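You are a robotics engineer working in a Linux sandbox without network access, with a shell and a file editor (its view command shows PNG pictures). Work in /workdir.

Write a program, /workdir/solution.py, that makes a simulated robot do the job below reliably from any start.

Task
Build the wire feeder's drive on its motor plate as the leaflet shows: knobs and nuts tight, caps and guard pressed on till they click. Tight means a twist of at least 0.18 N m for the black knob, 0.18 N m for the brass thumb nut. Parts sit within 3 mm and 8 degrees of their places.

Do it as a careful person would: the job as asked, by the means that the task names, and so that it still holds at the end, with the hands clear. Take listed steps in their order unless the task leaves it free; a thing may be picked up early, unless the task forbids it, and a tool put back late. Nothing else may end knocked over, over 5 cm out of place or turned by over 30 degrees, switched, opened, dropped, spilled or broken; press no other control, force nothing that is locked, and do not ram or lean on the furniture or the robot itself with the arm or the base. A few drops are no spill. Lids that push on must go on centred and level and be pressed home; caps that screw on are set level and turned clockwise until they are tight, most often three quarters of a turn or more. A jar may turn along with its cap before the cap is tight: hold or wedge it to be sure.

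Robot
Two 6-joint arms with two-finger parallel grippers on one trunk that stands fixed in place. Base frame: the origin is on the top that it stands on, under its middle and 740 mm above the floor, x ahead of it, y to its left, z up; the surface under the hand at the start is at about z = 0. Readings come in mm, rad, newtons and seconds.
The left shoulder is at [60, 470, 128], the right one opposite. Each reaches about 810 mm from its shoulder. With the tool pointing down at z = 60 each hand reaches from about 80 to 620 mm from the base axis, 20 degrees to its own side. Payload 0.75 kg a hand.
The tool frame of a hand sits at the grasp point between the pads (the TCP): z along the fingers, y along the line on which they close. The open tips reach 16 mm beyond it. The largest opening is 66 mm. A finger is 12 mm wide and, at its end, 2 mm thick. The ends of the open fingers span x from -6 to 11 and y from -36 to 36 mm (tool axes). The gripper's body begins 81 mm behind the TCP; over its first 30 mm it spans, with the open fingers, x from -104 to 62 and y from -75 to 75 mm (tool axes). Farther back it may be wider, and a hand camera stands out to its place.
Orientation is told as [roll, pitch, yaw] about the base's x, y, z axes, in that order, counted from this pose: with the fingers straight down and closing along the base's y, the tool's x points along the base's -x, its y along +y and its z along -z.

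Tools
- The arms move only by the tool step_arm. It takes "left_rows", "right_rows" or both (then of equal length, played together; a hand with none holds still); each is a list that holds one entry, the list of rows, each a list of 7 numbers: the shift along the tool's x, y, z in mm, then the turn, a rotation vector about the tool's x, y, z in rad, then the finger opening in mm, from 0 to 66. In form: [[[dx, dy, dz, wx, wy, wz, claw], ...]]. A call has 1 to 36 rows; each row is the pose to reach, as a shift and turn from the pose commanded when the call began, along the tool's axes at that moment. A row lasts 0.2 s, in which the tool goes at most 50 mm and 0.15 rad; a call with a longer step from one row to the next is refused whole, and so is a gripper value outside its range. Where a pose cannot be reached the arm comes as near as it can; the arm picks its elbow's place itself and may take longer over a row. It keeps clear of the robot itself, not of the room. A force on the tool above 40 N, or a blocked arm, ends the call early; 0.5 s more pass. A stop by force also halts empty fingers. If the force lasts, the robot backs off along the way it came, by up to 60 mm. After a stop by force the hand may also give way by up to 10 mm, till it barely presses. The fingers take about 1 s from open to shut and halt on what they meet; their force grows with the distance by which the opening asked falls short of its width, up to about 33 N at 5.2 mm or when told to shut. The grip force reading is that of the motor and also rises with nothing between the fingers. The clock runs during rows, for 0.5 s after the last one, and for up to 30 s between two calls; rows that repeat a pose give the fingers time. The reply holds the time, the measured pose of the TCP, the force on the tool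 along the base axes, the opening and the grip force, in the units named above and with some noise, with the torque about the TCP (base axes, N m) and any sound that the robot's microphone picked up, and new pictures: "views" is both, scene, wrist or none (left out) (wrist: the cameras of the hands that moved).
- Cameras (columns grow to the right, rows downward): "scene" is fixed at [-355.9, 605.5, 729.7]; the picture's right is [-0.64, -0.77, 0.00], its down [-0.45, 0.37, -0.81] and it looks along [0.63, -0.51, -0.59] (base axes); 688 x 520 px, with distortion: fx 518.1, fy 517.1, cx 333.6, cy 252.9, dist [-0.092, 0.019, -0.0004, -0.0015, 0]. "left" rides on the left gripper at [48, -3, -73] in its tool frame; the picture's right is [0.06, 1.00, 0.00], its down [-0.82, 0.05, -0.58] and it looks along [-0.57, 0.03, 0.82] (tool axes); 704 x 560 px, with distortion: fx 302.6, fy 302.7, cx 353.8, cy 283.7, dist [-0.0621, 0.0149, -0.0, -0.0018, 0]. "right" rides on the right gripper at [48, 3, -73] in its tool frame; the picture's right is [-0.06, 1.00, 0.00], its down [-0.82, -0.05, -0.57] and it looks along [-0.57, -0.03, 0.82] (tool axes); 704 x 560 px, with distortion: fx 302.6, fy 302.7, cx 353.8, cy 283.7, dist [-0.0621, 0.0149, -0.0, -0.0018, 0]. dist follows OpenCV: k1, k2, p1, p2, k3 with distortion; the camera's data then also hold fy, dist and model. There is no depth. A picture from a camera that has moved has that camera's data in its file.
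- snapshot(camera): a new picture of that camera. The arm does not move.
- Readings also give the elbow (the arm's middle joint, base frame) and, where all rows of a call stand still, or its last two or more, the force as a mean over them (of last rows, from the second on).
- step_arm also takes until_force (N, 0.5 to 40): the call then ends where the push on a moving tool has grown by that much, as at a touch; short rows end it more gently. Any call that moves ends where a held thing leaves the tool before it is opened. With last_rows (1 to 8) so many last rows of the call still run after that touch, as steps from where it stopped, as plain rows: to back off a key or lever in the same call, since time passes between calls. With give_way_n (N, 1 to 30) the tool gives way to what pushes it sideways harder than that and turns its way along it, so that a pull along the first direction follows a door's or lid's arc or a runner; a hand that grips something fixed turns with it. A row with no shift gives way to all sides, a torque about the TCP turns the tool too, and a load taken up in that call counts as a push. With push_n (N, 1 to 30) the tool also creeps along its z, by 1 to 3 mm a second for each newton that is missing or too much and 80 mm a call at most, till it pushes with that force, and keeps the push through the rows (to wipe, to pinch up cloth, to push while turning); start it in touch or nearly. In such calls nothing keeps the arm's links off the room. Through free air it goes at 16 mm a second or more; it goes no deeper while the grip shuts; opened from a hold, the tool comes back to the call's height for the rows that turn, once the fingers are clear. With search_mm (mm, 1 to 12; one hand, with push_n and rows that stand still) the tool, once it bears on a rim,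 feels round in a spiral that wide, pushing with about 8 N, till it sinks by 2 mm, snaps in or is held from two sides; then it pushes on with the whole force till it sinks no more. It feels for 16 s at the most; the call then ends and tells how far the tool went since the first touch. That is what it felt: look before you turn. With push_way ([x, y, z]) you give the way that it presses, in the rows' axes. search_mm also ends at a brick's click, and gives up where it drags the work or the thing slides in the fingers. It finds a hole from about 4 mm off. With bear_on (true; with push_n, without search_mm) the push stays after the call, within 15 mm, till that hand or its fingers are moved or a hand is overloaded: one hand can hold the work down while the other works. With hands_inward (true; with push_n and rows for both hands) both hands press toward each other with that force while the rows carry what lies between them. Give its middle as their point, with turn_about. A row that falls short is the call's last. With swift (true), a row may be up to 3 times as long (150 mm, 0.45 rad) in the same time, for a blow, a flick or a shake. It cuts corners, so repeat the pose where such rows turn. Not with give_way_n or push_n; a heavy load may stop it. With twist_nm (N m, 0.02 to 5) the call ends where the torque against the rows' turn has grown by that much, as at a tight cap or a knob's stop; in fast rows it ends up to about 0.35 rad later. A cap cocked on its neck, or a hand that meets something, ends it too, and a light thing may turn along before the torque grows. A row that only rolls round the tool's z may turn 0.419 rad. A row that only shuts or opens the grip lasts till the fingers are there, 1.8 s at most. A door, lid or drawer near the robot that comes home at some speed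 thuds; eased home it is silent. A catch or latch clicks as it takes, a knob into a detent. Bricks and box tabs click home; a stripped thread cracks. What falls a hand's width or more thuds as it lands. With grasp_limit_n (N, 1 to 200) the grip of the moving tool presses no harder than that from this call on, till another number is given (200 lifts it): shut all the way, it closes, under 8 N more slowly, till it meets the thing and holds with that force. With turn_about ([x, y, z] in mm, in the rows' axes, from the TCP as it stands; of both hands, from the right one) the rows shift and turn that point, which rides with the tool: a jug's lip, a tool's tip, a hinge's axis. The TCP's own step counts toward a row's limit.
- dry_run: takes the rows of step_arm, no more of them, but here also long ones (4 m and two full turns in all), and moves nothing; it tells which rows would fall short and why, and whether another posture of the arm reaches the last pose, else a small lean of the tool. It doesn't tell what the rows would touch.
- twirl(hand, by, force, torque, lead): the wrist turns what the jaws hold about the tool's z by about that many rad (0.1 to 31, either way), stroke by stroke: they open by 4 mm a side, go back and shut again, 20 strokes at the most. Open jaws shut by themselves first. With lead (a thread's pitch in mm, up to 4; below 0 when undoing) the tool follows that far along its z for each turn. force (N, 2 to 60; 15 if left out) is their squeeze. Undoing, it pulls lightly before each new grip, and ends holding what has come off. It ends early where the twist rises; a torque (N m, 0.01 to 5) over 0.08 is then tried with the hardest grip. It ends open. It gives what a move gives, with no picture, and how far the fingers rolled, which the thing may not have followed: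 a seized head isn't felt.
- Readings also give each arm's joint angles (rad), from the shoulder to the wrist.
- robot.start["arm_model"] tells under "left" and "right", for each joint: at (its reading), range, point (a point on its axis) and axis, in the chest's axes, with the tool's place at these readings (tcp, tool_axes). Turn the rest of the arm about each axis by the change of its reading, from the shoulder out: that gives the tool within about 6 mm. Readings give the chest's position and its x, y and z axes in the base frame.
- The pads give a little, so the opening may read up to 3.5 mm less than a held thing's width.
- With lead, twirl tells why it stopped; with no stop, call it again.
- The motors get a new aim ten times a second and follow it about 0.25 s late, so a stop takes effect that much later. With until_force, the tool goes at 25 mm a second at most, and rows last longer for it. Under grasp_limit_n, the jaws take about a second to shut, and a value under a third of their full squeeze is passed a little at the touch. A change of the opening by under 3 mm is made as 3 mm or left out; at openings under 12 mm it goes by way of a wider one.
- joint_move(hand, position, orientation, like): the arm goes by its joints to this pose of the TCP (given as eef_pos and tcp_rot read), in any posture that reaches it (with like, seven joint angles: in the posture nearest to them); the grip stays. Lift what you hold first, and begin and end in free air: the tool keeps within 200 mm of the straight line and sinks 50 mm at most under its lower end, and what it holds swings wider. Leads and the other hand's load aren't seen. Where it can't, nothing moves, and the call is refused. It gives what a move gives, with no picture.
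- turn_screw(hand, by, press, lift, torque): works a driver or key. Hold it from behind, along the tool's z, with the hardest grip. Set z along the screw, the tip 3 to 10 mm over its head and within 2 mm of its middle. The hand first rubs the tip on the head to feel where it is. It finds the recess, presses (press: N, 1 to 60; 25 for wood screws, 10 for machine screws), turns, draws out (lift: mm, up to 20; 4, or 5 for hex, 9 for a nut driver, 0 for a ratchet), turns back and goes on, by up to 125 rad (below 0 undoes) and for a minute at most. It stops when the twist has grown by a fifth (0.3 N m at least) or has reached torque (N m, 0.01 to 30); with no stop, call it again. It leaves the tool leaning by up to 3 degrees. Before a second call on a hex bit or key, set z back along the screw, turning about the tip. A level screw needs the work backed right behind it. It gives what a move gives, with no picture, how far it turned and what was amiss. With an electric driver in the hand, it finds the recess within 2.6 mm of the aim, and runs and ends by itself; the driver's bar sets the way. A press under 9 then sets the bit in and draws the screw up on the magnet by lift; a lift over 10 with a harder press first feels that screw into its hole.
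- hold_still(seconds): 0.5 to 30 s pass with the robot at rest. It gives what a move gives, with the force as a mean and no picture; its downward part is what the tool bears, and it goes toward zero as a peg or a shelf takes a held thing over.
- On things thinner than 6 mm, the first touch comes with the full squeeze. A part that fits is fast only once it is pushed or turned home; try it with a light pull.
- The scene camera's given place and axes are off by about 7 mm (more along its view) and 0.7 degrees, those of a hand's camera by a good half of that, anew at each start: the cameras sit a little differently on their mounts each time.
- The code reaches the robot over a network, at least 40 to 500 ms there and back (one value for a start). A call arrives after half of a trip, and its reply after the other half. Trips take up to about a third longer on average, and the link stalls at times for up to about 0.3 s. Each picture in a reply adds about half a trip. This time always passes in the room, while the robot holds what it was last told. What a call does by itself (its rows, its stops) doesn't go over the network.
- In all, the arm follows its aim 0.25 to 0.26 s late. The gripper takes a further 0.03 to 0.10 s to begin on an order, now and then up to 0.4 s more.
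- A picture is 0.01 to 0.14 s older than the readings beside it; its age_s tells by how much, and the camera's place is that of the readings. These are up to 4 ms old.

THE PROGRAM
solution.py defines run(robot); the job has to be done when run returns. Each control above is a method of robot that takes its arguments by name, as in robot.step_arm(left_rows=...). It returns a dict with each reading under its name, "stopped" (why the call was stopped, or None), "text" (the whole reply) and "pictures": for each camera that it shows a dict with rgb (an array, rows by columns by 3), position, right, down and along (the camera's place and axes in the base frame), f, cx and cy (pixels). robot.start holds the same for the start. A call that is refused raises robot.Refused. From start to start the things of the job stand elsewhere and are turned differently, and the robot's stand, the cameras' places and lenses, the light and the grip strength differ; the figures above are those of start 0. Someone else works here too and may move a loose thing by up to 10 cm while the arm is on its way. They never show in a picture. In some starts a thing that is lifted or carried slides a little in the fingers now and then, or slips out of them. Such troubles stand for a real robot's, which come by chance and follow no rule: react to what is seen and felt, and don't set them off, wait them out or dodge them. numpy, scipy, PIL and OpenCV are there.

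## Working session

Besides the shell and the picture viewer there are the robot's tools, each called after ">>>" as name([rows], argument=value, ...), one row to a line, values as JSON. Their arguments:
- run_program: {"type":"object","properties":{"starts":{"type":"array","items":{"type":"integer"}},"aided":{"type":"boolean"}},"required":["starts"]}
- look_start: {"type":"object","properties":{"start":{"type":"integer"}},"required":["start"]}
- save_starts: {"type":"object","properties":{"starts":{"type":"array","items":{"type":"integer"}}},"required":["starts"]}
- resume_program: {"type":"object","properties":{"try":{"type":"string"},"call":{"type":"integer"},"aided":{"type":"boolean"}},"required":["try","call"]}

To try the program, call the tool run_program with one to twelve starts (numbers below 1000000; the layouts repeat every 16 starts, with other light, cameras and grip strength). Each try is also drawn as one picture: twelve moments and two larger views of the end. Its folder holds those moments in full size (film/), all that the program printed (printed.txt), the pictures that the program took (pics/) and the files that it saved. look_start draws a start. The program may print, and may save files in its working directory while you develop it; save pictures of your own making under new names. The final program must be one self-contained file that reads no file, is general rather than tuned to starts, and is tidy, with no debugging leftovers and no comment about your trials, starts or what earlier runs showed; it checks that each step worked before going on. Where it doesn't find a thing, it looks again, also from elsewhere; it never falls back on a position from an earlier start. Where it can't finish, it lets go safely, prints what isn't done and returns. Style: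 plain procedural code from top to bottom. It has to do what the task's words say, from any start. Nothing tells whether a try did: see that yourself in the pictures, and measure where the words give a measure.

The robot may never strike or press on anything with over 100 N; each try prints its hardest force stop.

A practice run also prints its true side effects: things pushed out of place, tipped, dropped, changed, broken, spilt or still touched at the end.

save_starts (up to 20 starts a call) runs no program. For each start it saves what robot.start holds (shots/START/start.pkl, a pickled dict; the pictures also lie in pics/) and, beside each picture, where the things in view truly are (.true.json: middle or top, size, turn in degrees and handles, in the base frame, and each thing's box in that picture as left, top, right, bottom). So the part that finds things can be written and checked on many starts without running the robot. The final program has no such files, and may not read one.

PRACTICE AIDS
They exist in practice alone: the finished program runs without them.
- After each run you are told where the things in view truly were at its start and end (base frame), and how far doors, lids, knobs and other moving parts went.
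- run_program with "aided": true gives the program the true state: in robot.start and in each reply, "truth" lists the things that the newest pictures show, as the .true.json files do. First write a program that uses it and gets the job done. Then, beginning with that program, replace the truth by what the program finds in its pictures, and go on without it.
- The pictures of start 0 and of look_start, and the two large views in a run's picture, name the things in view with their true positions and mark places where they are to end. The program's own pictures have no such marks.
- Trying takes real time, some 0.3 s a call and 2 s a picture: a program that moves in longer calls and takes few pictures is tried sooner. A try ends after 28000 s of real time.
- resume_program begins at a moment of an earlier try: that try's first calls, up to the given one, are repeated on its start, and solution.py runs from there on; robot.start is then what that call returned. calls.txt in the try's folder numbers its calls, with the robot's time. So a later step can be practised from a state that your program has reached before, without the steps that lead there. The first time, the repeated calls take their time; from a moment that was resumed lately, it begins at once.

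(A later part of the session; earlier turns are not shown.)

```bash
cd /workdir; cat src/90_main.py; cat dev/trouble.py
```

```text
# ---------------------------------------------------------------- the job

def prepare(job):
    """Finds the plate, learns the arms' flaws from it and takes stock of the table. True if that worked."""
    hands = list(job["hands"].values())
    for hand in hands:
        note_sighting(job, view_of(hand, hand["reading"]["pictures"][hand["name"]]))
    calibrate(job)
    for hand in hands:
        stow(hand)
    for hand in hands[::-1]:
        if find_plate(job, hand):
            break
        stow(hand)
    else:
        return False
    for hand in (hand, *(other for other in hands if other is not hand)):
        learnt = learn_arm(job, hand) or learn_arm(job, hand)
        stow(hand)
        if not learnt:
            return False
    views = list(survey(job, STATIONS))
    job["leaflet"] = spot_leaflet(views)
    for view in views:
        take_stock(job, view)
    say(twist_of(job['plate']), [surplus(job, k) for k in KINDS])  # dev
    clear_doubts(job, KINDS)
    say([surplus(job, k) for k in KINDS])  # dev
    return True


def look_at_seat(job, seat):
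    """The pose on the plate of the part at this seat as a fresh picture shows it, or None."""
    view = view_spot(job, carry(job["plate"] @ seat["place"], (0, 0, seat["kind"]["height"])), 135.0)
    return examine(job, view, seat) if view else None


def note_mounted(job, seat, place):
    if seat["kind"] is ARM or seat["kind"] is KNOB:
        seat["place"] = flat(*seat["place"][:3, 3], yaw_of(place))
    job["mounted"].append(seat)


def follow_arm(job, seat):
    """Moves the seat of a pressure roll or cap to where its arm's pin stands."""
    arm = next(part for part in job["mounted"] if part["kind"] is ARM and part["side"] == seat["side"])
    seat["place"] = flat(*carry(arm["place"], (ARM_LENGTH, 0, 0))[:2], seat["place"][2, 3])


def fetch(job, seat, ways):
    """Takes a part for this seat and returns the hand and the pose on the plate to bring it to.

    Returns None if it missed, or if the part first had to be set down within better reach.
    """
    kind = seat["kind"]
    parts = sorted((part for part in job["loose"] if part["kind"] is kind), key=lambda part: -part["merit"])
    parts = sorted(parts[:len(parts) - surplus(job, kind)], key=lambda part: -seat["side"] * part["place"][1, 3])
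    parts = [part for part in parts if on_plate(part["place"])] or parts
    for part in parts:
        plan = plan_direct(job, part, ways)
        if plan:
            _, hand, grasp, place = plan
            say('direct', hand['name'], plan[0], max(w[0] for w in ways))  # dev
            return (hand, place) if pick(job, hand, part, grasp) else None
    hand, grasp = plan_pick(job, parts[0])
    say('shift', hand and hand['name'])  # dev
    if hand is None:
        strike(job, parts[0])
        rescue(job, parts[0], ways)
    elif pick(job, hand, parts[0], grasp):
        place = put_down(job, hand, ways)
        if place is not None and tilt_of(place) < 0.14:
            job["loose"].append(dict(kind=kind, place=flat(*place[:2, 3], 0, yaw_of(place)), merit=1.0, clarity=0.0))
    return None


def install(job, seat, ways, hand, place):
    """Puts the held part in its seat and makes it fast. True once that was felt or heard, and seen."""
    kind = seat["kind"]
    hand["heard"] = ""
    tool = insert(job, hand, place)
    if tool is None or not holding(hand):
        say('not inserted')  # dev
        put_down(job, hand, ways)
        return False
    fast = fasten(job, hand, kind, tool)
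    job["last_seen"][kind["name"]] = tool[:3, 3] * (1, 1, 0)
    place = examine(job, look(hand), seat)
    for _ in range(2):
        place = place if at_home(seat, place) else look_at_seat(job, seat)
    say('mounted?', kind['name'], fast, at_home(seat, place))  # dev
    if fast and at_home(seat, place):
        note_mounted(job, seat, place)
    return fast and at_home(seat, place)


def mount(job, seat):
    """Tries till a part sits in this seat as it should. False if it can't be found or won't go in."""
    kind = seat["kind"]
    if kind in (PRESSURE_ROLL, CAP):
        follow_arm(job, seat)
    for _ in range(24):
        ways = ways_to_seat(job, seat)
        if not ways or any(hand["held"] for hand in job["hands"].values()):
            return False
        clear_doubts(job, (kind,))
        if surplus(job, kind) >= 0:
            fetched = fetch(job, seat, ways)
            if fetched and install(job, seat, ways, *fetched):
                return True
            continue
        part = search(job, seat)
        if part is None:
            return False
        offset = inverse(job["plate"] @ seat["place"]) @ part["place"]
        in_seat = np.linalg.norm(offset[:2, 3]) < 6 and tilt_of(offset) < 0.3
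        place = look_at_seat(job, seat) if in_seat and kind not in THREADED + PRESSED else None
        if at_home(seat, place):
            note_mounted(job, seat, place)
            return True
        if in_seat or on_table(part["place"]):
            job["loose"].append(part)
        else:
            rescue(job, part, ways)
    return False


def build(job, seats):
    """Follows the leaflet, then makes sure that the guides, which nothing holds down, are still in their pockets."""
    dump(job)  # dev
    for seat in seats:
        if any(seat is other for other in job['mounted']): continue  # dev
        if not mount(job, seat):
            return
        dump(job)  # dev
    for seat in seats:
        if seat["kind"] in (INLET, MIDDLE, OUTLET) and not any(at_home(seat, look_at_seat(job, seat)) for _ in range(4)):
            job["mounted"] = [other for other in job["mounted"] if other is not seat]
            job["last_seen"][seat["kind"]["name"]] = carry(job["plate"], seat["place"][:3, 3]) * (1, 1, 0)
            mount(job, seat)


def finish(job):
    """Sets down whatever is still held and takes the hands clear."""
    for hand in job["hands"].values():
        put_down(job, hand, [])
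        if holding(hand):
            touch_down(hand, raised(tool_now(hand), -lowest(hand_bodies(tool_now(hand), OPEN, hand["held"]))), 5.0)
            let_go(job, hand, hand["held"]["width"])
        park(job, hand)


def new_job(robot):
    last_seen = {}
    return dict(hands={name: new_hand(robot, name, last_seen) for name in ("left", "right")}, last_seen=last_seen,
                sightings=[], plate=np.eye(4), leaflet=None, loose=[], mounted=[], viewpoints=[], missed=[])


def run(robot):
    job, seats = new_job(robot), sum(leaflet_steps(), [])
    seats[:len(job['mounted'])] = job['mounted']  # dev
    try:
        if prepare(job):
            build(job, seats)
    except robot.Refused as refusal:
        print("A move was refused:", refusal)
    finish(job)
    undone = [seat["kind"]["name"] for seat in seats if not any(seat is other for other in job["mounted"])]
    print("Not done: " + ", ".join(undone) if undone else "The drive is built.")
# deliberate drops over the plate in the real flow: PLAN maps seat number -> (sideways mm, extra height, lean)
RNG = np.random.default_rng(SEED if 'SEED' in globals() else 0)
PLAN = {0: (25, 15, 0), 2: (12, 15, 0.3), 3: (8, 15, 0.3), 4: (4, 5, 0), 6: (10, 10, 0), 8: (8, 10, 0.2), 9: (3, 0, 0), 10: (12, 10, 0.2),
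        12: (8, 10, 0.2), 14: (10, 10, 0), 16: (6, 10, 0.2), 17: (20, 20, 0), 18: (8, 10, 0)}
_insert = insert
def insert(job, hand, place):
    plan = PLAN.pop(len(job['mounted']), None)
    if plan is None: return _insert(job, hand, place)
    held = hand['held']; a = RNG.uniform(0, 6.28)
    tool = job['plate'] @ place @ inverse(held['place'])
    tool = pose((plan[0] * np.cos(a), plan[0] * np.sin(a), hover_height(job, hand, place) + plan[1])) @ tool @ pose(rotation=(0, plan[2], 0))
    travel(job, hand, tool); set_claw(hand, 66); hand['claw'] = 66; back_off(hand, 30); set_claw(hand, 0); holding(hand)
    say('DROPPED', held['kind']['name'])
    return None
_search = search
def search(job, seat):
    part = _search(job, seat); kind = seat['kind']
    say('TRUTH', [[(t['centre'], t['tilt']) for t in h['reading'].get('truth', []) if t['name'].startswith(kind['name'])] for h in job['hands'].values() if h['reading'].get('pictures')])
    return part
```

```bash
cd /workdir; cat src/10_geometry.py src/20_shapes.py src/22_parts.py
```

```text
import cv2
import numpy as np
from scipy.optimize import least_squares
from scipy.spatial import ConvexHull
from scipy.spatial.transform import Rotation


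# ---------------------------------------------------------------- poses (4 x 4, mm)

def turn(vector):
    return Rotation.from_rotvec(np.asarray(vector, float)).as_matrix()


def turn_of(matrix):
    return Rotation.from_matrix(matrix[:3, :3]).as_rotvec()


def pose(shift=(0, 0, 0), rotation=(0, 0, 0)):
    """A pose from a shift and a rotation vector or matrix."""
    result = np.eye(4)
    result[:3, :3] = turn(rotation) if np.ndim(rotation) == 1 else rotation
    result[:3, 3] = shift
    return result


def flat(x, y, z=0.0, yaw=0.0):
    return pose((x, y, z), (0, 0, yaw))


def inverse(frame):
    return pose(-frame[:3, :3].T @ frame[:3, 3], frame[:3, :3].T)


def carry(frame, points):
    return np.asarray(points, float) @ frame[:3, :3].T + frame[:3, 3]


def twist_of(frame):
    return np.r_[frame[:3, 3], turn_of(frame)]


def unit(vectors):
    vectors = np.asarray(vectors, float)
    return vectors / np.maximum(np.linalg.norm(vectors, axis=-1, keepdims=True), 1e-9)


def yaw_of(frame):
    return np.arctan2(frame[1, 0] - frame[0, 1], frame[0, 0] + frame[1, 1])


def tilt_of(frame):
    return np.arccos(np.clip(frame[2, 2], -1, 1))


def levelled(frame):
    return flat(*frame[:3, 3], yaw_of(frame))


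def wrap(angle, period=2 * np.pi):
    return (angle + period / 2) % period - period / 2


# ---------------------------------------------------------------- shapes made of convex solids

def circle(radius, z, x=0.0, y=0.0, corners=32):
    angles = np.arange(corners) * 2 * np.pi / corners
    return np.c_[x + radius * np.cos(angles), y + radius * np.sin(angles), np.full(corners, float(z))]


def lathe(*profile, x=0.0, y=0.0, corners=32):
    """The corners of an upright round solid with this profile of (radius, z)."""
    return np.vstack([circle(radius, z, x, y, corners) for radius, z in profile])


def spout(z, *profile, corners=12):
    """The corners of a round solid that lies along x at height z; profile is of (radius, x)."""
    return lathe(*profile, corners=corners)[:, [2, 0, 1]] + (0, 0, z)


def block(xs, ys, zs):
    return np.array([(x, y, z) for x in xs for y in ys for z in zs], float)


def along_lines(starts, ends, spacing):
    """Evenly spread points on the lines, their directions, and the line that each lies on."""
    counts = np.maximum(1, np.round(np.linalg.norm(ends - starts, axis=1) / spacing)).astype(int)
    line = np.repeat(np.arange(len(counts)), counts)
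    share = np.concatenate([(np.arange(count) + 0.5) / count for count in counts])
    return starts[line] + (ends - starts)[line] * share[:, None], unit(ends - starts)[line], line


def make_shape(solids, marks=(), hidden=(), spacing=1.5):
    """solids: convex point sets; marks: closed outlines on upper faces or, below z = 0, underneath; hidden: solids that only block the view."""
    bodies, edges = [], []
    for number, corners in enumerate([*solids, *hidden]):
        hull = ConvexHull(corners)
        middle = (corners.min(0) + corners.max(0)) / 2
        bodies.append(dict(planes=np.unique(hull.equations.round(5), axis=0), corners=corners[hull.vertices],
                           middle=middle, radius=np.linalg.norm(corners - middle, axis=1).max()))
        if number >= len(solids):
            continue
        face, side = np.nonzero(hull.neighbors > np.arange(len(hull.neighbors))[:, None])
        first, second = hull.equations[face, :3], hull.equations[hull.neighbors[face, side], :3]
        real = (first * second).sum(1) < 0.9999
        ends = [corners[hull.simplices[face, (side + k) % 3]][real] for k in (1, 2)]
        points, tangents, line = along_lines(*ends, spacing)
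        edges.append((points, tangents, first[real][line], second[real][line], np.zeros(len(line), bool)))
    for mark in marks:
        points, tangents, line = along_lines(mark, np.roll(mark, 1, 0), spacing)
        up = np.tile((0.0, 0.0, 1.0 if mark[0, 2] >= 0 else -1.0), (len(line), 1))
        edges.append((points, tangents, up, up, np.ones(len(line), bool)))
    return gather_shape(edges, bodies)


def gather_shape(edges, bodies):
    corners = np.vstack([body["corners"] for body in bodies])
    return dict(zip(("points", "tangents", "first", "second", "painted"), map(np.concatenate, zip(*edges))),
                bodies=bodies, corners=corners, radius=np.linalg.norm(corners, axis=1).max())


def join_shapes(things):
    """One shape made of these (shape, pose)."""
    edges, bodies = [], []
    for shape, place in things:
        turned = [shape[name] @ place[:3, :3].T for name in ("tangents", "first", "second")]
        edges.append((carry(place, shape["points"]), *turned, shape["painted"]))
        bodies += [dict(body, planes=body["planes"] @ inverse(place), corners=carry(place, body["corners"]),
                        middle=carry(place, body["middle"])) for body in shape["bodies"]]
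    return gather_shape(edges, bodies)


def gap_to(shape, points, enough):
    """About how near the points come to the shape; below 0 one is inside."""
    points = points[(points ** 2).sum(1) < (shape["radius"] + max(enough, 0)) ** 2]
    for body in shape["bodies"] if len(points) else ():
        near = points[((points - body["middle"]) ** 2).sum(1) < (body["radius"] + max(enough, 0)) ** 2]
        if len(near):
            enough = min(enough, (near @ body["planes"][:, :3].T + body["planes"][:, 3]).max(1).min())
    return enough


def clearance(movers, things, enough):
    """The least gap between two lists of (shape, pose), or enough if it is wider."""
    for shape, place in movers:
        for other, spot in things:
            if np.linalg.norm(place[:3, 3] - spot[:3, 3]) < shape["radius"] + other["radius"] + enough:
                relative = inverse(spot) @ place
                enough = gap_to(other, carry(relative, shape["points"]), enough)
                enough = gap_to(shape, carry(inverse(relative), other["points"][::3]), enough)
    return enough


def crosses(shape, origins, ways, near, far, margin=0.0):
    """Which of the lines origin + s * way, near < s < far, pass through the shape, grown by margin."""
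    hit = np.zeros(len(origins), bool)
    for body in shape["bodies"]:
        offsets = body["middle"] - origins
        gaps = (offsets ** 2).sum(1) - (offsets * ways).sum(1) ** 2
        index = np.nonzero(~hit & (gaps < (body["radius"] + abs(margin)) ** 2))[0]
        if len(index) == 0:
            continue
        normals = body["planes"][:, :3].T
        slope = ways[index] @ normals + 1e-9
        reach = (margin - body["planes"][:, 3] - origins[index] @ normals) / slope
        enter = np.maximum(np.where(slope < 0, reach, -1e9).max(1), near)
        leave = np.minimum(np.where(slope > 0, reach, 1e9).min(1), np.broadcast_to(far, len(hit))[index])
        hit[index] = enter < leave
    return hit


def blocked(points, blockers):
    """Which points (camera frame) are hidden by the blockers: (shape, pose in the camera frame, margin)."""
    hidden = np.zeros(len(points), bool)
    for shape, place, margin in blockers:
        back = inverse(place)
        local = carry(back, points)
        ways = back[:3, 3] - local
        hidden |= crosses(shape, local, unit(ways), 0.3, np.linalg.norm(ways, axis=1), margin)
    return hidden


# ---------------------------------------------------------------- the plate, the parts and the hand

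PLATE_HEIGHT = 50.0
GEAR_POST, PINION_POST, ARM_POST = (-10.7, 32.1), (-29.8, 0.0), (42.05, 74.1)
STOP_PIN, GUARD_PIN, POCKET = (42.2, 26.5), (-36.0, 60.0), (7.95, 71.85)


def slab(half_x, half_y, radius, z):
    """The outline of a rectangle with round corners."""
    angles = np.radians(np.arange(0, 91, 15))
    corner = np.c_[half_x - radius * (1 - np.cos(angles)), half_y - radius * (1 - np.sin(angles))]
    outline = np.vstack([corner, (corner * (-1, 1))[::-1], -corner, (corner * (1, -1))[::-1]])
    return np.c_[outline, np.full(len(outline), float(z))]


def post(place, side, height, radius, tip):
    return lathe((radius, 0), (radius, height - 2.5), (tip, height), x=place[0], y=side * place[1], corners=16)


def plate_shape():
    """Origin in the middle of the top face, x toward the motor."""
    solids = [np.vstack([slab(60.9, 98.9, 9.4, 0), slab(62, 100, 10.5, -1.1), slab(62, 100, 10.5, -8)]),
              post(PINION_POST, 1, 19.3, 4, 2.85)]
    for side in (1, -1):
        solids += [post(ARM_POST, side, 35.2, 4, 2.85), post(GEAR_POST, side, 33.3, 4, 2.85),
                   post(STOP_PIN, side, 8.3, 3, 1.5), post(GUARD_PIN, side, 12.4, 2.95, 1.7)]
        for y in (POCKET[1], 0, -POCKET[1]):
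            solids += [block(side * np.array([7.25, 9.85]), (-4.4, 4.4), (0, 4.6)) + (POCKET[0], y, 0),
                       block((-3.9, 3.9), side * np.array([9.4, 12.0]), (0, 4.6)) + (POCKET[0], y, 0)]
    arrow = np.array([(55.7, 0.15, 0), (55.7, -22.3, 0), (59.65, -22.3, 0), (54.6, -35.25, 0),
                      (49.55, -22.3, 0), (53.45, -22.3, 0), (53.45, 0.15, 0)])
    motor = spout(-24, (25, 66), (25, 140), corners=16) + (0, -8, 0)
    foot = block((-70, 70), (-110, 110), (-PLATE_HEIGHT, 4 - PLATE_HEIGHT))
    return make_shape(solids, [arrow], [motor, foot, block((-58, 66), (-92, 92), (-46, -8.5))], spacing=2.0)


def leaflet_shape():
    """A tent of card. Origin in the middle of its front edge, x away from the robot."""
    tent = np.array([(x, y, z) for x, z in ((0, 3), (149.5, 262), (192, 0)) for y in (-210, 210)], float)
    cells = [np.array([(0.5 * up - 0.3, y, 3 + 0.866 * up) for y, up in ((-half, low), (half, low), (half, high), (-half, high))])
             for half, low, high in ((202, 7, 269), (101, 7, 269), (202, 94, 182))]
    return make_shape([tent], cells, spacing=8.0)


def finger_solids():
    """The finger on the side of +y when shut: its tapering end, its knuckle and its root."""
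    end = np.vstack([block((-3.2, 7.2), (0.2, 2.5), (16,)), block((18.4,), (4.1, 26.5), (-40,)),
                     block((-26.2,), (6.8, 33), (-56,))])
    knuckle = lathe((11.8, 4.6), (11.8, 26), x=14.4, y=-50.1, corners=16)[:, [0, 2, 1]]
    return end, knuckle, block((-30, 20), (4.5, 30), (-81, -48))


def both_fingers(solids, width):
    return [(solid + (0, width / 2, 0)) * (1, side, 1) for solid in solids for side in (1, -1)]


PLATE = plate_shape()
DECK, POSTS = (dict(PLATE, bodies=bodies) for bodies in (PLATE["bodies"][:1], PLATE["bodies"][1:-3]))
LEAFLET = leaflet_shape()
MAST = make_shape([lathe((48, 0), (48, 32), corners=16),
                   np.vstack([circle(38, 32, corners=12), circle(38, 500, x=-100, corners=12)])], spacing=6.0)
STAND = make_shape([carry(flat(0, 0, 0, np.pi / 8), lathe((116, 0), (116, 10), corners=8)),
                    lathe((88, 10), (88, 165), corners=12), block((-200, 0), (-50, 50), (0, 70))], spacing=6.0)
LIMB = make_shape([lathe((48, -40), (48, 345), corners=8)], spacing=20.0)
FINGER = make_shape(finger_solids(), spacing=3.0)
PALM = make_shape([block((-36, 36), (-75, 75), (-81, -115)), block((-104, -30), (-32, 32), (-92, -155)),
                   block((30, 66), (-20, 20), (-59, -115)), lathe((45, -115), (45, -230), corners=12)], spacing=8.0)


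# The axes of a part along which the fingers may close on it.
ROUND, ACROSS_X, ACROSS_Y, ACROSS_Z = (1, 1, 0), (1, 0, 0), (0, 1, 0), (0, 0, 1)


def bore(radius, *heights, y=0.0):
    """The outlines of a hole underneath and at these heights."""
    return [circle(radius, z, y=y) for z in (-0.01, *heights)]


def make_pinch(grip, axes, width):
    return dict(grip=np.array(grip, float), axes=np.array(axes, float), width=width)


def make_kind(name, solids, colours, pinches, marks=(), coats=(), period=0.0, ends=((0, 0, 0),), start=0.0):
    """A kind of part, with its origin under its axis.

    colours: one for each solid; marks: outlines and coats: coloured areas on top;
    pinches: (point, axes, width); the first is the fingertips' place when it is mounted, the others are for a fallen part;
    period: the turn after which it looks the same (0 for round parts); ends: the points that have to meet the seat;
    start: how far over its seat it rests till it is turned or pressed.
    """
    shape = make_shape(solids, marks, spacing=1.2)
    low, high = shape["corners"].min(0), shape["corners"].max(0)
    return dict(name=name, shape=shape, solids=list(zip(solids, colours)), coats=coats, **make_pinch(*pinches[0]),
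                pinches=[make_pinch(*pinch) for pinch in pinches[1:]], bite=0.5 if pinches[0][1] == ROUND else 2.0,
                period=period, keyed=len(ends) > 1, ends=np.array(ends, float), start=start,
                height=high[2], middle=(low + high) / 2, half=(high - low) / 2, size=(high - low).max())


def round_pinches(*places):
    """Pinches across the axis, at these (z, width)."""
    return [((0, 0, z), ROUND, width) for z, width in places]


def wheel_kind(name, colour, radius, thickness, hub, height):
    pinches = round_pinches((thickness + 3.5, 2 * hub), (thickness / 2, 2 * radius - 3), (height - 4.5, 2 * hub))
    return make_kind(name, [lathe((radius, 0), (radius, thickness)), lathe((hub, thickness), (hub, height))],
                     [colour] * 2, pinches, bore(4.1, height))


def roll_kind(name, colour, ring_colour, radius, bevel, outer, inner, bore):
    rings = [circle(size, 12) for size in (outer, inner, bore)]
    return make_kind(name, [lathe((radius - bevel, 0), (radius, bevel), (radius, 12 - bevel), (radius - bevel, 12))], [colour],
                     round_pinches((4.5, 2 * radius), (6, 2 * radius)), rings, [(rings[0], ring_colour), (rings[1], colour)])


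def guide_kind(name, colour, spouts, period):
    back, front = np.vstack(spouts)[:, 0].min(), np.vstack(spouts)[:, 0].max()
    pinches = [*(((0, 0, z), ACROSS_Y, 13.6) for z in (15, 19, 8)), (((back + front) / 2, 0, 15.5), ACROSS_X, front - back),
               ((0, 0, 13.5), ACROSS_Z, 26.9)]
    return make_kind(name, [block((-8.8, 8.8), (-6.75, 6.75), (0, 26.9)), *spouts], [colour] * (1 + len(spouts)), pinches,
                     period=period, ends=((9, 0, 0), (-9, 0, 0)))


def end_guide_kind(name, colour, nozzle):
    return guide_kind(name, colour, [spout(15.7, (nozzle, 8.9), (1.6, 24.2)), spout(15.7, (4.2, -8.9), (4.2, -15.6)),
                                     spout(15.7, (6, -15.6), (6, -21.7))], 2 * np.pi)


ARM_LENGTH, ARM_SWING = 45.0, np.radians(19.6)
GEAR = wheel_kind("white gear", "white", 24.4, 9.7, 7.6, 22)
PINION = wheel_kind("brass pinion", "brass", 15.0, 9.0, 7.1, 20)
INLET = end_guide_kind("blue inlet guide", "blue", 3.4)
MIDDLE = guide_kind("black middle guide", "dark", [spout(15.3, (3.6, 8.9 * end), (1.5, 18 * end)) for end in (1, -1)], np.pi)
OUTLET = end_guide_kind("brass outlet guide", "brass", 2.6)
DRIVE_ROLL = roll_kind("yellow drive roll", "dark", "brass", 18.7, 1.9, 15.5, 11.6, 9.3)
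PRESSURE_ROLL = roll_kind("silver pressure roll", "silver", "dark", 18.3, 1.5, 15.0, 11.6, 6.3)
KNOB = make_kind("black knob", [lathe((10.2, 0), (10.2, 14.7)), lathe((14.1, 14.7), (14.1, 26.2), (12.4, 28), corners=8)],
                 ["dark"] * 2, round_pinches((18, 25.4), (20.5, 26), (6, 20.4)), bore(4.2), period=np.pi / 4, start=8.0)
NUT = make_kind("brass thumb nut", [lathe((8.1, 0), (8.1, 7.3)), lathe((12.7, 7.3), (12.7, 17.4), (10.4, 18))],
                ["brass"] * 2, round_pinches((10, 25.4), (12.5, 25.4)), bore(4.3, 18), start=8.6)
CAP = make_kind("red cap", [lathe((9, 0), (9, 12.3), (5.2, 13.5), (1, 14))], ["red"], round_pinches((4.5, 18), (6.5, 18)),
                bore(3.0), start=0.8)
ARM = make_kind("green pressure arm",
                [lathe((11, 0), (11, 22.8)), block((0, ARM_LENGTH), (-7.4, 7.4), (0, 8.7)),
                 lathe((12.3, 0), (12.3, 9.1), x=ARM_LENGTH), lathe((5, 9.1), (5, 22.8), x=ARM_LENGTH, corners=16),
                 lathe((2.8, 22.8), (2.8, 31), x=ARM_LENGTH, corners=12)], ["green"] * 3 + ["silver"] * 2,
                [*round_pinches((12.5, 22), (17, 22), (6, 22)), ((22, 0, 4.4), ACROSS_Y, 14.8),
                 ((ARM_LENGTH, 0, 4.5), ROUND, 24.6), ((22, 0, 4.4), ACROSS_Z, 8.7)],
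                bore(4.3, 22.8), period=2 * np.pi, ends=((0, 0, 0), (ARM_LENGTH / 2, 0, 0)))
GUARD = make_kind("orange gear guard",
                  [block((-17.4, 2.4), (-61.8, 61.8), (0, 23.3)), block((2.4, 12.9), (-13.8, 13.8), (20.5, 23.3)),
                   *(lathe((6.1, 0), (6.1, 23.9), y=y, corners=24) for y in (60, -60)),
                   block((-13, 0.9), (-13.4, 13.4), (23.3, 35))], ["orange"] * 5,
                  [((-6.05, 0, 26.5), ACROSS_X, 13.9), ((-6.05, 0, 31), ACROSS_X, 13.9), ((-6.05, 0, 31), ACROSS_Y, 26.8),
                   *(((-7.5, y, 12), axes, width) for y in (25, -25) for axes, width in ((ACROSS_X, 19.8), (ACROSS_Z, 23.3)))],
                  [circle(4.1, 23.95, y=y, corners=16) for y in (60, -60)],
                  period=2 * np.pi, ends=((0, 60, 0), (0, -60, 0)), start=1.5)
KINDS = (GEAR, PINION, INLET, MIDDLE, OUTLET, DRIVE_ROLL, KNOB, ARM, NUT, PRESSURE_ROLL, CAP, GUARD)
THREADED, PRESSED, REVERSIBLE = (KNOB, NUT), (CAP, GUARD), (DRIVE_ROLL, PRESSURE_ROLL)


def seat(kind, spot, side=1, z=0.0, yaw=0.0):
    return dict(kind=kind, place=flat(spot[0], side * spot[1], z, yaw), side=side)


def leaflet_steps():
    """The parts' places on the plate, step by step. Rolls and caps ride on the arms, and their places follow them."""
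    pin = np.array(ARM_POST) - ARM_LENGTH * np.array([np.sin(ARM_SWING), np.cos(ARM_SWING)])
    sides = (1, -1)
    return [[*(seat(GEAR, GEAR_POST, side) for side in sides), seat(PINION, PINION_POST)],
            [seat(MIDDLE, POCKET, 0, yaw=np.pi / 2), seat(INLET, POCKET, 1, yaw=-np.pi / 2),
             seat(OUTLET, POCKET, -1, yaw=np.pi / 2)],
            [seat(DRIVE_ROLL, GEAR_POST, side, 10.0) for side in sides],
            [seat(KNOB, GEAR_POST, side, 22.0) for side in sides],
            [seat(ARM, ARM_POST, side, yaw=-side * (np.pi / 2 + ARM_SWING)) for side in sides],
            [seat(NUT, ARM_POST, side, 23.6) for side in sides],
            [seat(PRESSURE_ROLL, pin, side, 10.0) for side in sides],
            [seat(CAP, pin, side, 22.8) for side in sides],
            [seat(GUARD, GUARD_PIN, 0)]]
```

```bash
cd /workdir; cat src/40_arm.py src/60_handle.py src/62_stock.py
```

```text
# ---------------------------------------------------------------- the arms

UPPER_ARM, FOREARM, WRIST = 305.9, 300.0, 200.0
LOWEST_JOINTS = np.array([-2.95, -1.55, 0.25, -2.9, 0.05, -2.95])
HIGHEST_JOINTS = np.array([2.95, 1.37, 2.82, 2.9, 2.14, 2.95])
DOWN = pose(rotation=np.diag([-1.0, 1.0, -1.0]))
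MIRROR = np.diag([1.0, -1.0, 1.0, 1.0])
OPEN = 66.0

# How far each flaw of an arm may go: joint zeros, sag, lean of the base, link lengths, the camera's seat.
FLAW_DOUBT = np.r_[[0.045] * 6, [0.015] * 3, [0.012] * 2, [2.0] * 2, [3.5] * 3, [0.006] * 3]
NO_FLAWS = np.zeros(len(FLAW_DOUBT))
# A fine move starts this far from its goal, so that friction always holds the joints on the same side.
RUN_IN = np.array([0.007, -0.012, -0.014, -0.012, 0.016, 0.010])


def new_hand(robot, name, last_seen):
    hand = dict(robot=robot, name=name, side=1 if name == "left" else -1, reading=robot.start,
                claw=OPEN, flaws=NO_FLAWS, held=None, backed=np.zeros(6), heard="", last_seen=last_seen)
    hand["shoulder"] = np.array([60.0, 470.0 * hand["side"], 128.0])
    hand["mount"] = inverse(read_tool(hand)) @ given_camera(robot.start["pictures"][name])
    return hand


def read(hand, name):
    return hand["reading"][hand["name"] + "_" + name]


def read_tool(hand):
    return pose(read(hand, "eef_pos"), Rotation.from_euler("xyz", read(hand, "tcp_rot")).as_matrix()) @ DOWN


def given_camera(picture):
    left, _, right = np.linalg.svd(np.array([picture["right"], picture["down"], picture["along"]], float).T)
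    return pose(picture["position"], left @ right)


def hinge(axis, angle, length=0.0):
    """A turn about y (axis 1) or z (axis 2), followed by a step along the new z."""
    c, s = np.cos(angle), np.sin(angle)
    if axis == 1:
        return np.array([[c, 0, s, s * length], [0, 1, 0, 0], [-s, 0, c, c * length], [0, 0, 0, 1]])
    return np.array([[c, -s, 0, 0], [s, c, 0, 0], [0, 0, 1, length], [0, 0, 0, 1]])


def tool_at(hand, joints, flaws=NO_FLAWS):
    """The tool's pose at these joint angles; with no flaws, the pose that the robot reads."""
    upper, fore, wrist = np.sin(np.cumsum(joints[[1, 2, 4]]))
    angles = joints + flaws[:6]
    angles[[1, 2, 4]] += flaws[6:9] * (0.75 * upper + 0.45 * fore + 0.1 * wrist - 0.8, fore + 0.25 * wrist - 1, wrist)
    return (pose(hand["shoulder"], (*flaws[9:11], 0)) @ hinge(2, angles[0]) @ hinge(1, angles[1], UPPER_ARM + flaws[11])
            @ hinge(1, angles[2], FOREARM + flaws[12]) @ hinge(2, angles[3]) @ hinge(1, angles[4])
            @ hinge(2, angles[5], WRIST))


def plain_joints(hand, tool):
    x, y, z = tool[:3, 3] - WRIST * tool[:3, 2] - hand["shoulder"]
    bend = np.arccos(np.clip((x * x + y * y + z * z - UPPER_ARM ** 2 - FOREARM ** 2) / (2 * UPPER_ARM * FOREARM), -1, 1))
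    lean = np.arctan2(np.hypot(x, y), z) - np.arctan2(FOREARM * np.sin(bend), UPPER_ARM + FOREARM * np.cos(bend))
    waist = np.arctan2(y, x)
    rest = (hinge(2, waist) @ hinge(1, lean + bend))[:3, :3].T @ tool[:3, :3]
    return np.array([waist, lean, bend, np.arctan2(rest[1, 2], rest[0, 2]), np.arccos(np.clip(rest[2, 2], -1, 1)),
                     np.arctan2(rest[2, 1], -rest[2, 0])])


def joints_now(hand):
    return plain_joints(hand, read_tool(hand))


def joints_for(hand, tool):
    """The joint readings at which the tool truly has this pose."""
    wanted = joints = plain_joints(hand, tool)
    for _ in range(3):
        joints = wrap(joints + wrap(wanted - plain_joints(hand, tool_at(hand, joints, hand["flaws"]))))
    return joints


def tool_now(hand):
    return tool_at(hand, joints_now(hand), hand["flaws"])


def camera_seat(hand, flaws):
    """The camera's pose in the tool's frame."""
    return pose(flaws[13:16]) @ hand["mount"] @ pose(rotation=flaws[16:19])


def joint_room(hand, tool):
    """How far (rad) the joints stay from their ends at this pose; below 0 it is out of reach."""
    joints = joints_for(hand, tool)
    return min((joints - LOWEST_JOINTS).min(), (HIGHEST_JOINTS - joints).min())


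def upright(x, y, z, yaw=0.0, pitch=0.0, roll=0.0):
    """A tool pose with the fingers down; a pitch below 0 points them ahead."""
    return flat(x, y, z, yaw) @ pose(rotation=(0, pitch, 0)) @ pose(rotation=(roll, 0, 0)) @ DOWN


def raised(frame, height):
    return pose((0, 0, height)) @ frame


def between(start, goal, count):
    """So many poses in even steps from one pose to another."""
    change = twist_of(inverse(start) @ goal)
    return [start @ pose(share * change[:3], share * change[3:]) for share in np.arange(1, count + 1) / count]


def aim_for(hand, joints):
    """The pose to ask for to get these joint readings: joints that back off have to be led by their slack."""
    reach = np.hypot(*(tool_at(hand, joints)[:2, 3] - hand["shoulder"][:2]))
    slack = np.sign(RUN_IN) * (0.007, 0.032 * min(reach / 500, 1), 0.013, 0.006, 0.004, 0.006)
    return tool_at(hand, joints + hand["backed"] * slack)


def send(hand, rows, **options):
    """Plays these rows (shift and turn) with the hand's opening. False if something stopped them."""
    rows = [[*map(float, row), float(hand["claw"])] for row in rows]
    hand["reading"] = hand["robot"].step_arm(**{hand["name"] + "_rows": [rows]}, **options)
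    hand["heard"] += str(hand["reading"].get("heard", ""))
    return not hand["reading"]["stopped"]


def still(count=1):
    return np.zeros((count, 6))


def play(hand, path, rest=0, **options):
    """Runs the arm through these joint readings, and waits for so many rows at the last."""
    joints = joints_now(hand)
    aims = [aim_for(hand, joints)]
    for before, after in zip([joints, *path], path):
        hand["backed"] = np.clip(hand["backed"] + np.sign(RUN_IN) * wrap(after - before) / 0.004, 0, 1)
        aim = aim_for(hand, after)
        step = twist_of(inverse(aims[-1]) @ aim)
        aims += between(aims[-1], aim, 1 + int(max(np.linalg.norm(step[:3]) / 49.5, np.linalg.norm(step[3:]) / 0.149)))
    aims += aims[-1:] * rest
    return all(send(hand, [twist_of(inverse(aims[first]) @ aim) for aim in aims[first + 1:first + 37]], **options)
               for first in range(0, len(aims) - 1, 36))


def arc(hand, start, goal, speed):
    """Joint readings on the way between two; the tool swings round the shoulder and eases in and out."""
    ends = [hinge(2, -joints[0]) @ pose(-hand["shoulder"]) @ tool_at(hand, joints * (1, 1, 1, 1, 1, 0))
            for joints in (start, goal)]
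    change, swing = turn_of(inverse(ends[0]) @ ends[1]), goal - start
    length = np.linalg.norm(ends[1][:3, 3] - ends[0][:3, 3]) + abs(swing[0]) * max(abs(end[0, 3]) for end in ends)
    angle = np.linalg.norm(change) + abs(swing[0] - swing[5]) + 0.5 * abs(swing[0])
    count = int(np.ceil(1.3 * max(length / speed, angle / 0.135, 0.5)))
    even = np.arange(1, count + 1) / count
    return [plain_joints(hand, pose(hand["shoulder"]) @ hinge(2, start[0] + share * swing[0])
                         @ pose((1 - share) * ends[0][:3, 3] + share * ends[1][:3, 3], ends[0][:3, :3] @ turn(share * change))
                         @ hinge(2, start[5] + share * swing[5])) for share in even - 0.045 * np.sin(2 * np.pi * even)]


def joints_within(hand, tool):
    return np.clip(joints_for(hand, tool), LOWEST_JOINTS - 0.05, HIGHEST_JOINTS + 0.05)


def go(hand, tool, speed=42.0, rest=0):
    """Brings the tool to about this true pose. False if something stopped it."""
    return play(hand, arc(hand, joints_now(hand), joints_within(hand, tool), speed), rest)


def glide(hand, tool, step=2.5, rest=1, **options):
    """Moves the tool slowly and straight to this true pose. False if something stopped it."""
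    ends = read_tool(hand), tool_at(hand, joints_within(hand, tool))
    change = twist_of(inverse(ends[0]) @ ends[1])
    count = 1 + int(max(np.linalg.norm(change[:3]), 100 * np.linalg.norm(change[3:])) / step)
    return play(hand, [plain_joints(hand, place) for place in between(*ends, count)], rest, **options)


def side_miss(hand, tool, points):
    """How far these points of the tool's frame are, at worst, beside where they would be with the tool at this pose."""
    return np.linalg.norm((carry(tool_now(hand), points) - carry(tool, points))[:, :2], axis=1).max()


def settle(hand, tool, within, tries, points=((0, 0, 16),)):
    """Brings the tool to this true pose, from a little above, until the points are within so many mm of their places."""
    goal = joints_for(hand, tool)
    for attempt in range(tries):
        if side_miss(hand, tool, points) < within * (1 + 0.15 * attempt) and abs(tool_now(hand)[2, 3] - tool[2, 3]) < 2.5:
            break
        path = arc(hand, joints_now(hand), goal + RUN_IN, 25.0) + [goal + share * RUN_IN for share in (1, 0.7, 0.45, 0.2, 0)]
        if not play(hand, path, rest=1):
            return False
    return True


def set_claw(hand, width, **options):
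    hand["claw"] = float(np.clip(width, 0, OPEN))
    send(hand, still(), **options)
    return read(hand, "width")


def finger_places(tool, width):
    return [tool @ flip @ pose((0, width / 2, 0)) for flip in (np.eye(4), MIRROR)]


def arm_bodies(hand, joints):
    """The upper arm and the forearm, as (shape, pose)."""
    upper = pose(hand["shoulder"]) @ hinge(2, joints[0]) @ hinge(1, joints[1])
    return [(LIMB, upper), (LIMB, upper @ hinge(1, 0, UPPER_ARM) @ hinge(1, joints[2]) @ pose((0, 0, -45)))]


def look(hand):
    """A picture from the hand's camera, with the readings that belong to it."""
    send(hand, still(), views="wrist")
    return view_of(hand, hand["reading"]["pictures"][hand["name"]])


def view_of(hand, picture):
    view = dict(picture, hand=hand, joints=joints_now(hand), width=read(hand, "width"))
    prepare_edges(view)
    return view


def camera_of(view, flaws=None):
    hand = view["hand"]
    flaws = hand["flaws"] if flaws is None else flaws
    return tool_at(hand, view["joints"], flaws) @ camera_seat(hand, flaws)


def fingers_in(view, margin=0.7):
    """The fingers, as blockers of the view."""
    tool = inverse(camera_seat(view["hand"], view["hand"]["flaws"]))
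    return [(FINGER, place, margin) for place in finger_places(tool, view["width"])]


def aiming(hand, target, distance, attitude, row=130):
    """The tool pose, turned as attitude, from which the camera sees the target that far off and in that row."""
    seat = camera_seat(hand, hand["flaws"])
    spot = carry(seat, distance * unit((0, (row - 280) / 300, 1)))
    return pose(np.asarray(target, float) - attitude[:3, :3] @ spot, attitude[:3, :3])


def drawn_back(tool, distance):
    return tool @ pose((0, 0, -distance))


# ---------------------------------------------------------------- moving among the things

def obstacles(job, but=None):
    return fixtures(job) + [(part["kind"]["shape"], part["place"]) for part in job["loose"] if part is not but]


def hand_bodies(tool, width, held=None):
    """The hand and what it holds, as (shape, pose)."""
    bodies = [(PALM, tool), *((FINGER, place) for place in finger_places(tool, width))]
    return bodies + ([(held["kind"]["shape"], tool @ held["place"])] if held else [])


def lowest(bodies):
    return min(carry(place, shape["corners"])[:, 2].min() for shape, place in bodies)


def travel(job, hand, goal, rest=0):
    """Takes the hand up, over everything that stands in the way, and down to this pose."""
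    here, things = tool_now(hand), obstacles(job)
    width = hand["held"]["width"] if hand["held"] else hand["claw"]

    def legs(stations, speed):
        ends = [joints_within(hand, tool) for tool in stations]
        return [arc(hand, start, end, speed) for start, end in zip(ends, ends[1:]) if np.abs(end - start).max() > 0.002]

    def room(stations):
        gap = 20.0
        for joints in sum(legs(stations, 30.0), [joints_within(hand, stations[0])]):
            gap = clearance(hand_bodies(tool_at(hand, joints, hand["flaws"]), width, hand["held"]), things, gap)
        return gap

    best = None
    for height in np.arange(max(85, min(here[2, 3], goal[2, 3])), 330, 15):
        start, end = (raised(tool, max(0, height - tool[2, 3])) for tool in (here, goal))
        detour = pose((290, 270 * hand["side"], height), end[:3, :3])
        for stations in ([start, end], [start, detour, end]):
            gap = room(stations)
            if best is None or gap > best[0] + 0.5:
                best = gap, stations
        if best[0] > 19:
            break
    return play(hand, [joints for leg in legs([here, *best[1], goal], 42.0) for joints in leg + leg[-1:]], rest)


def back_off(hand, distance):
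    return glide(hand, drawn_back(tool_now(hand), distance), 7.0, rest=0)


def park(job, hand):
    hand["claw"] = hand["claw"] if hand["held"] else OPEN
    home = upright(330, 450 * hand["side"], 200)
    return np.linalg.norm(tool_now(hand)[:3, 3] - home[:3, 3]) < 30 or travel(job, hand, home)


def grasp_on(kind, yaw, pitch=0.0, roll=0.0):
    """The tool's pose in the part's frame, with the fingertips at its grip."""
    return pose(kind["grip"]) @ upright(0, 0, 0, yaw, pitch, roll) @ pose((-kind["bite"], 0, -16))


def skew(pinch, place, yaw):
    """By what angle the fingers of a hand at this yaw miss the sides that the pinch takes on a part at this pose."""
    return np.arccos(min(np.linalg.norm(flat(0, 0, 0, yaw)[:3, 1] @ place[:3, :3] * pinch["axes"]), 1))


def grasp_yaws(kind):
    return [yaw for yaw in np.radians(np.arange(0, 360, 10)) if skew(kind, np.eye(4), yaw) < 0.01]


def ease(hand, tool):
    """How comfortably the arm takes this pose and one a little above it; below 0 it can't."""
    return min(joint_room(hand, tool), joint_room(hand, raised(tool, 40)) + 0.05)


def rate(hand, tool, width, things, wanted):
    """How good a grasping pose is: room for the fingers first, then comfort. None if it is out of the question."""
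    comfort, joints, mast = ease(hand, tool), joints_for(hand, tool), [(MAST, np.eye(4))]
    if (comfort < 0.08 or lowest([(PALM, tool)]) < 4 or clearance([(PALM, tool)], mast, 3.0) < 3
            or clearance(arm_bodies(hand, joints)[1:], mast, 0.0) < -8):
        return None
    gap = clearance(hand_bodies(tool, width), things, wanted)
    return None if gap < -3 else gap - wanted + min(comfort, 0.5) - 0.15 * abs(joints[5])


# ---------------------------------------------------------------- keeping track of the loose parts

def clear_way(job, hand):
    """Gets the other hand out of this one's way."""
    for other in job["hands"].values():
        if other is not hand:
            park(job, other)


def strike(job, part):
    job["loose"] = [other for other in job["loose"] if other is not part]


def view_spot(job, target, distance, slant=-0.1):
    """A picture of this spot from a side that hasn't been tried, or None if no hand gets there."""
    things, options = obstacles(job), []
    for hand in job["hands"].values():
        for yaw in np.radians(np.arange(0, 360, 30)):
            for pitch in (0.0, -0.3, -0.6, 0.25):
                tool = aiming(hand, target, distance, upright(0, 0, 0, yaw, pitch), row=170)
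                rating = None if hand["held"] or tool[2, 3] < 70 else rate(hand, tool, OPEN, things, 15.0)
                if rating is None:
                    continue
                camera = tool @ camera_seat(hand, hand["flaws"])
                back = inverse(camera)
                hidden = blocked(carry(back, target + circle(25, 0, corners=8)),
                                 [(shape, back @ place, 2.0) for shape, place in fixtures(job)]).mean()
                known = sum(max(0, 1 - np.linalg.norm(camera[:3, 3] - eye) / 150) for eye in job["viewpoints"][-12:])
                way = np.linalg.norm(tool[:3, 3] - tool_now(hand)[:3, 3]) / 1000
                options.append((rating - 4 * hidden - known - way - 0.8 * abs(pitch - slant), hand, tool))
    if not options:
        return None
    _, hand, tool = max(options, key=lambda option: option[0])
    clear_way(job, hand)
    hand["claw"] = OPEN
    travel(job, hand, tool, rest=1)
    view = look(hand)
    job["viewpoints"].append(camera_of(view)[:3, 3])
    return view


def look_at(job, target, distance=170.0):
    """Takes stock round this spot. Returns the parts that show there."""
    view = view_spot(job, target, distance)
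    found = take_stock(job, view) if view else []
    say('look_at', view and view['hand']['name'], target, [(p['kind']['name'], middle_of(p)[:2].round().tolist(), round(p['merit'], 2)) for p in found if np.linalg.norm(middle_of(p) - target) < 60])  # dev
    return found


def look_again(job, part):
    """Replaces a record by what a close look at its spot shows."""
    part["clarity"] = 0.0
    found = look_at(job, middle_of(part))
    strike(job, part)
    for other in found:
        other["checked"] = other["clarity"] > 1.2 or same_spot(part, other)


def surplus(job, kind):
    """How many more parts of this kind are on record than the leaflet calls for."""
    held = [hand["held"] for hand in job["hands"].values() if hand["held"]]
    return (sum(part["kind"] is kind for part in job["loose"] + job["mounted"] + held)
            - sum(seat["kind"] is kind for step in leaflet_steps() for seat in step))


def clear_doubts(job, kinds):
    """Looks closely at each record of these kinds that is weak, or of a kind that was counted too often."""
    for _ in range(14):
        missing = any(surplus(job, kind) < 0 for kind in kinds)
        doubtful = [part for part in job["loose"] if part["kind"] in kinds and not part.get("checked") and
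                    (surplus(job, part["kind"]) > 0 or part["merit"] < (0.75 if missing else 0.5))]
        if not doubtful:
            return
        look_again(job, min(doubtful, key=lambda part: part["merit"]))
```

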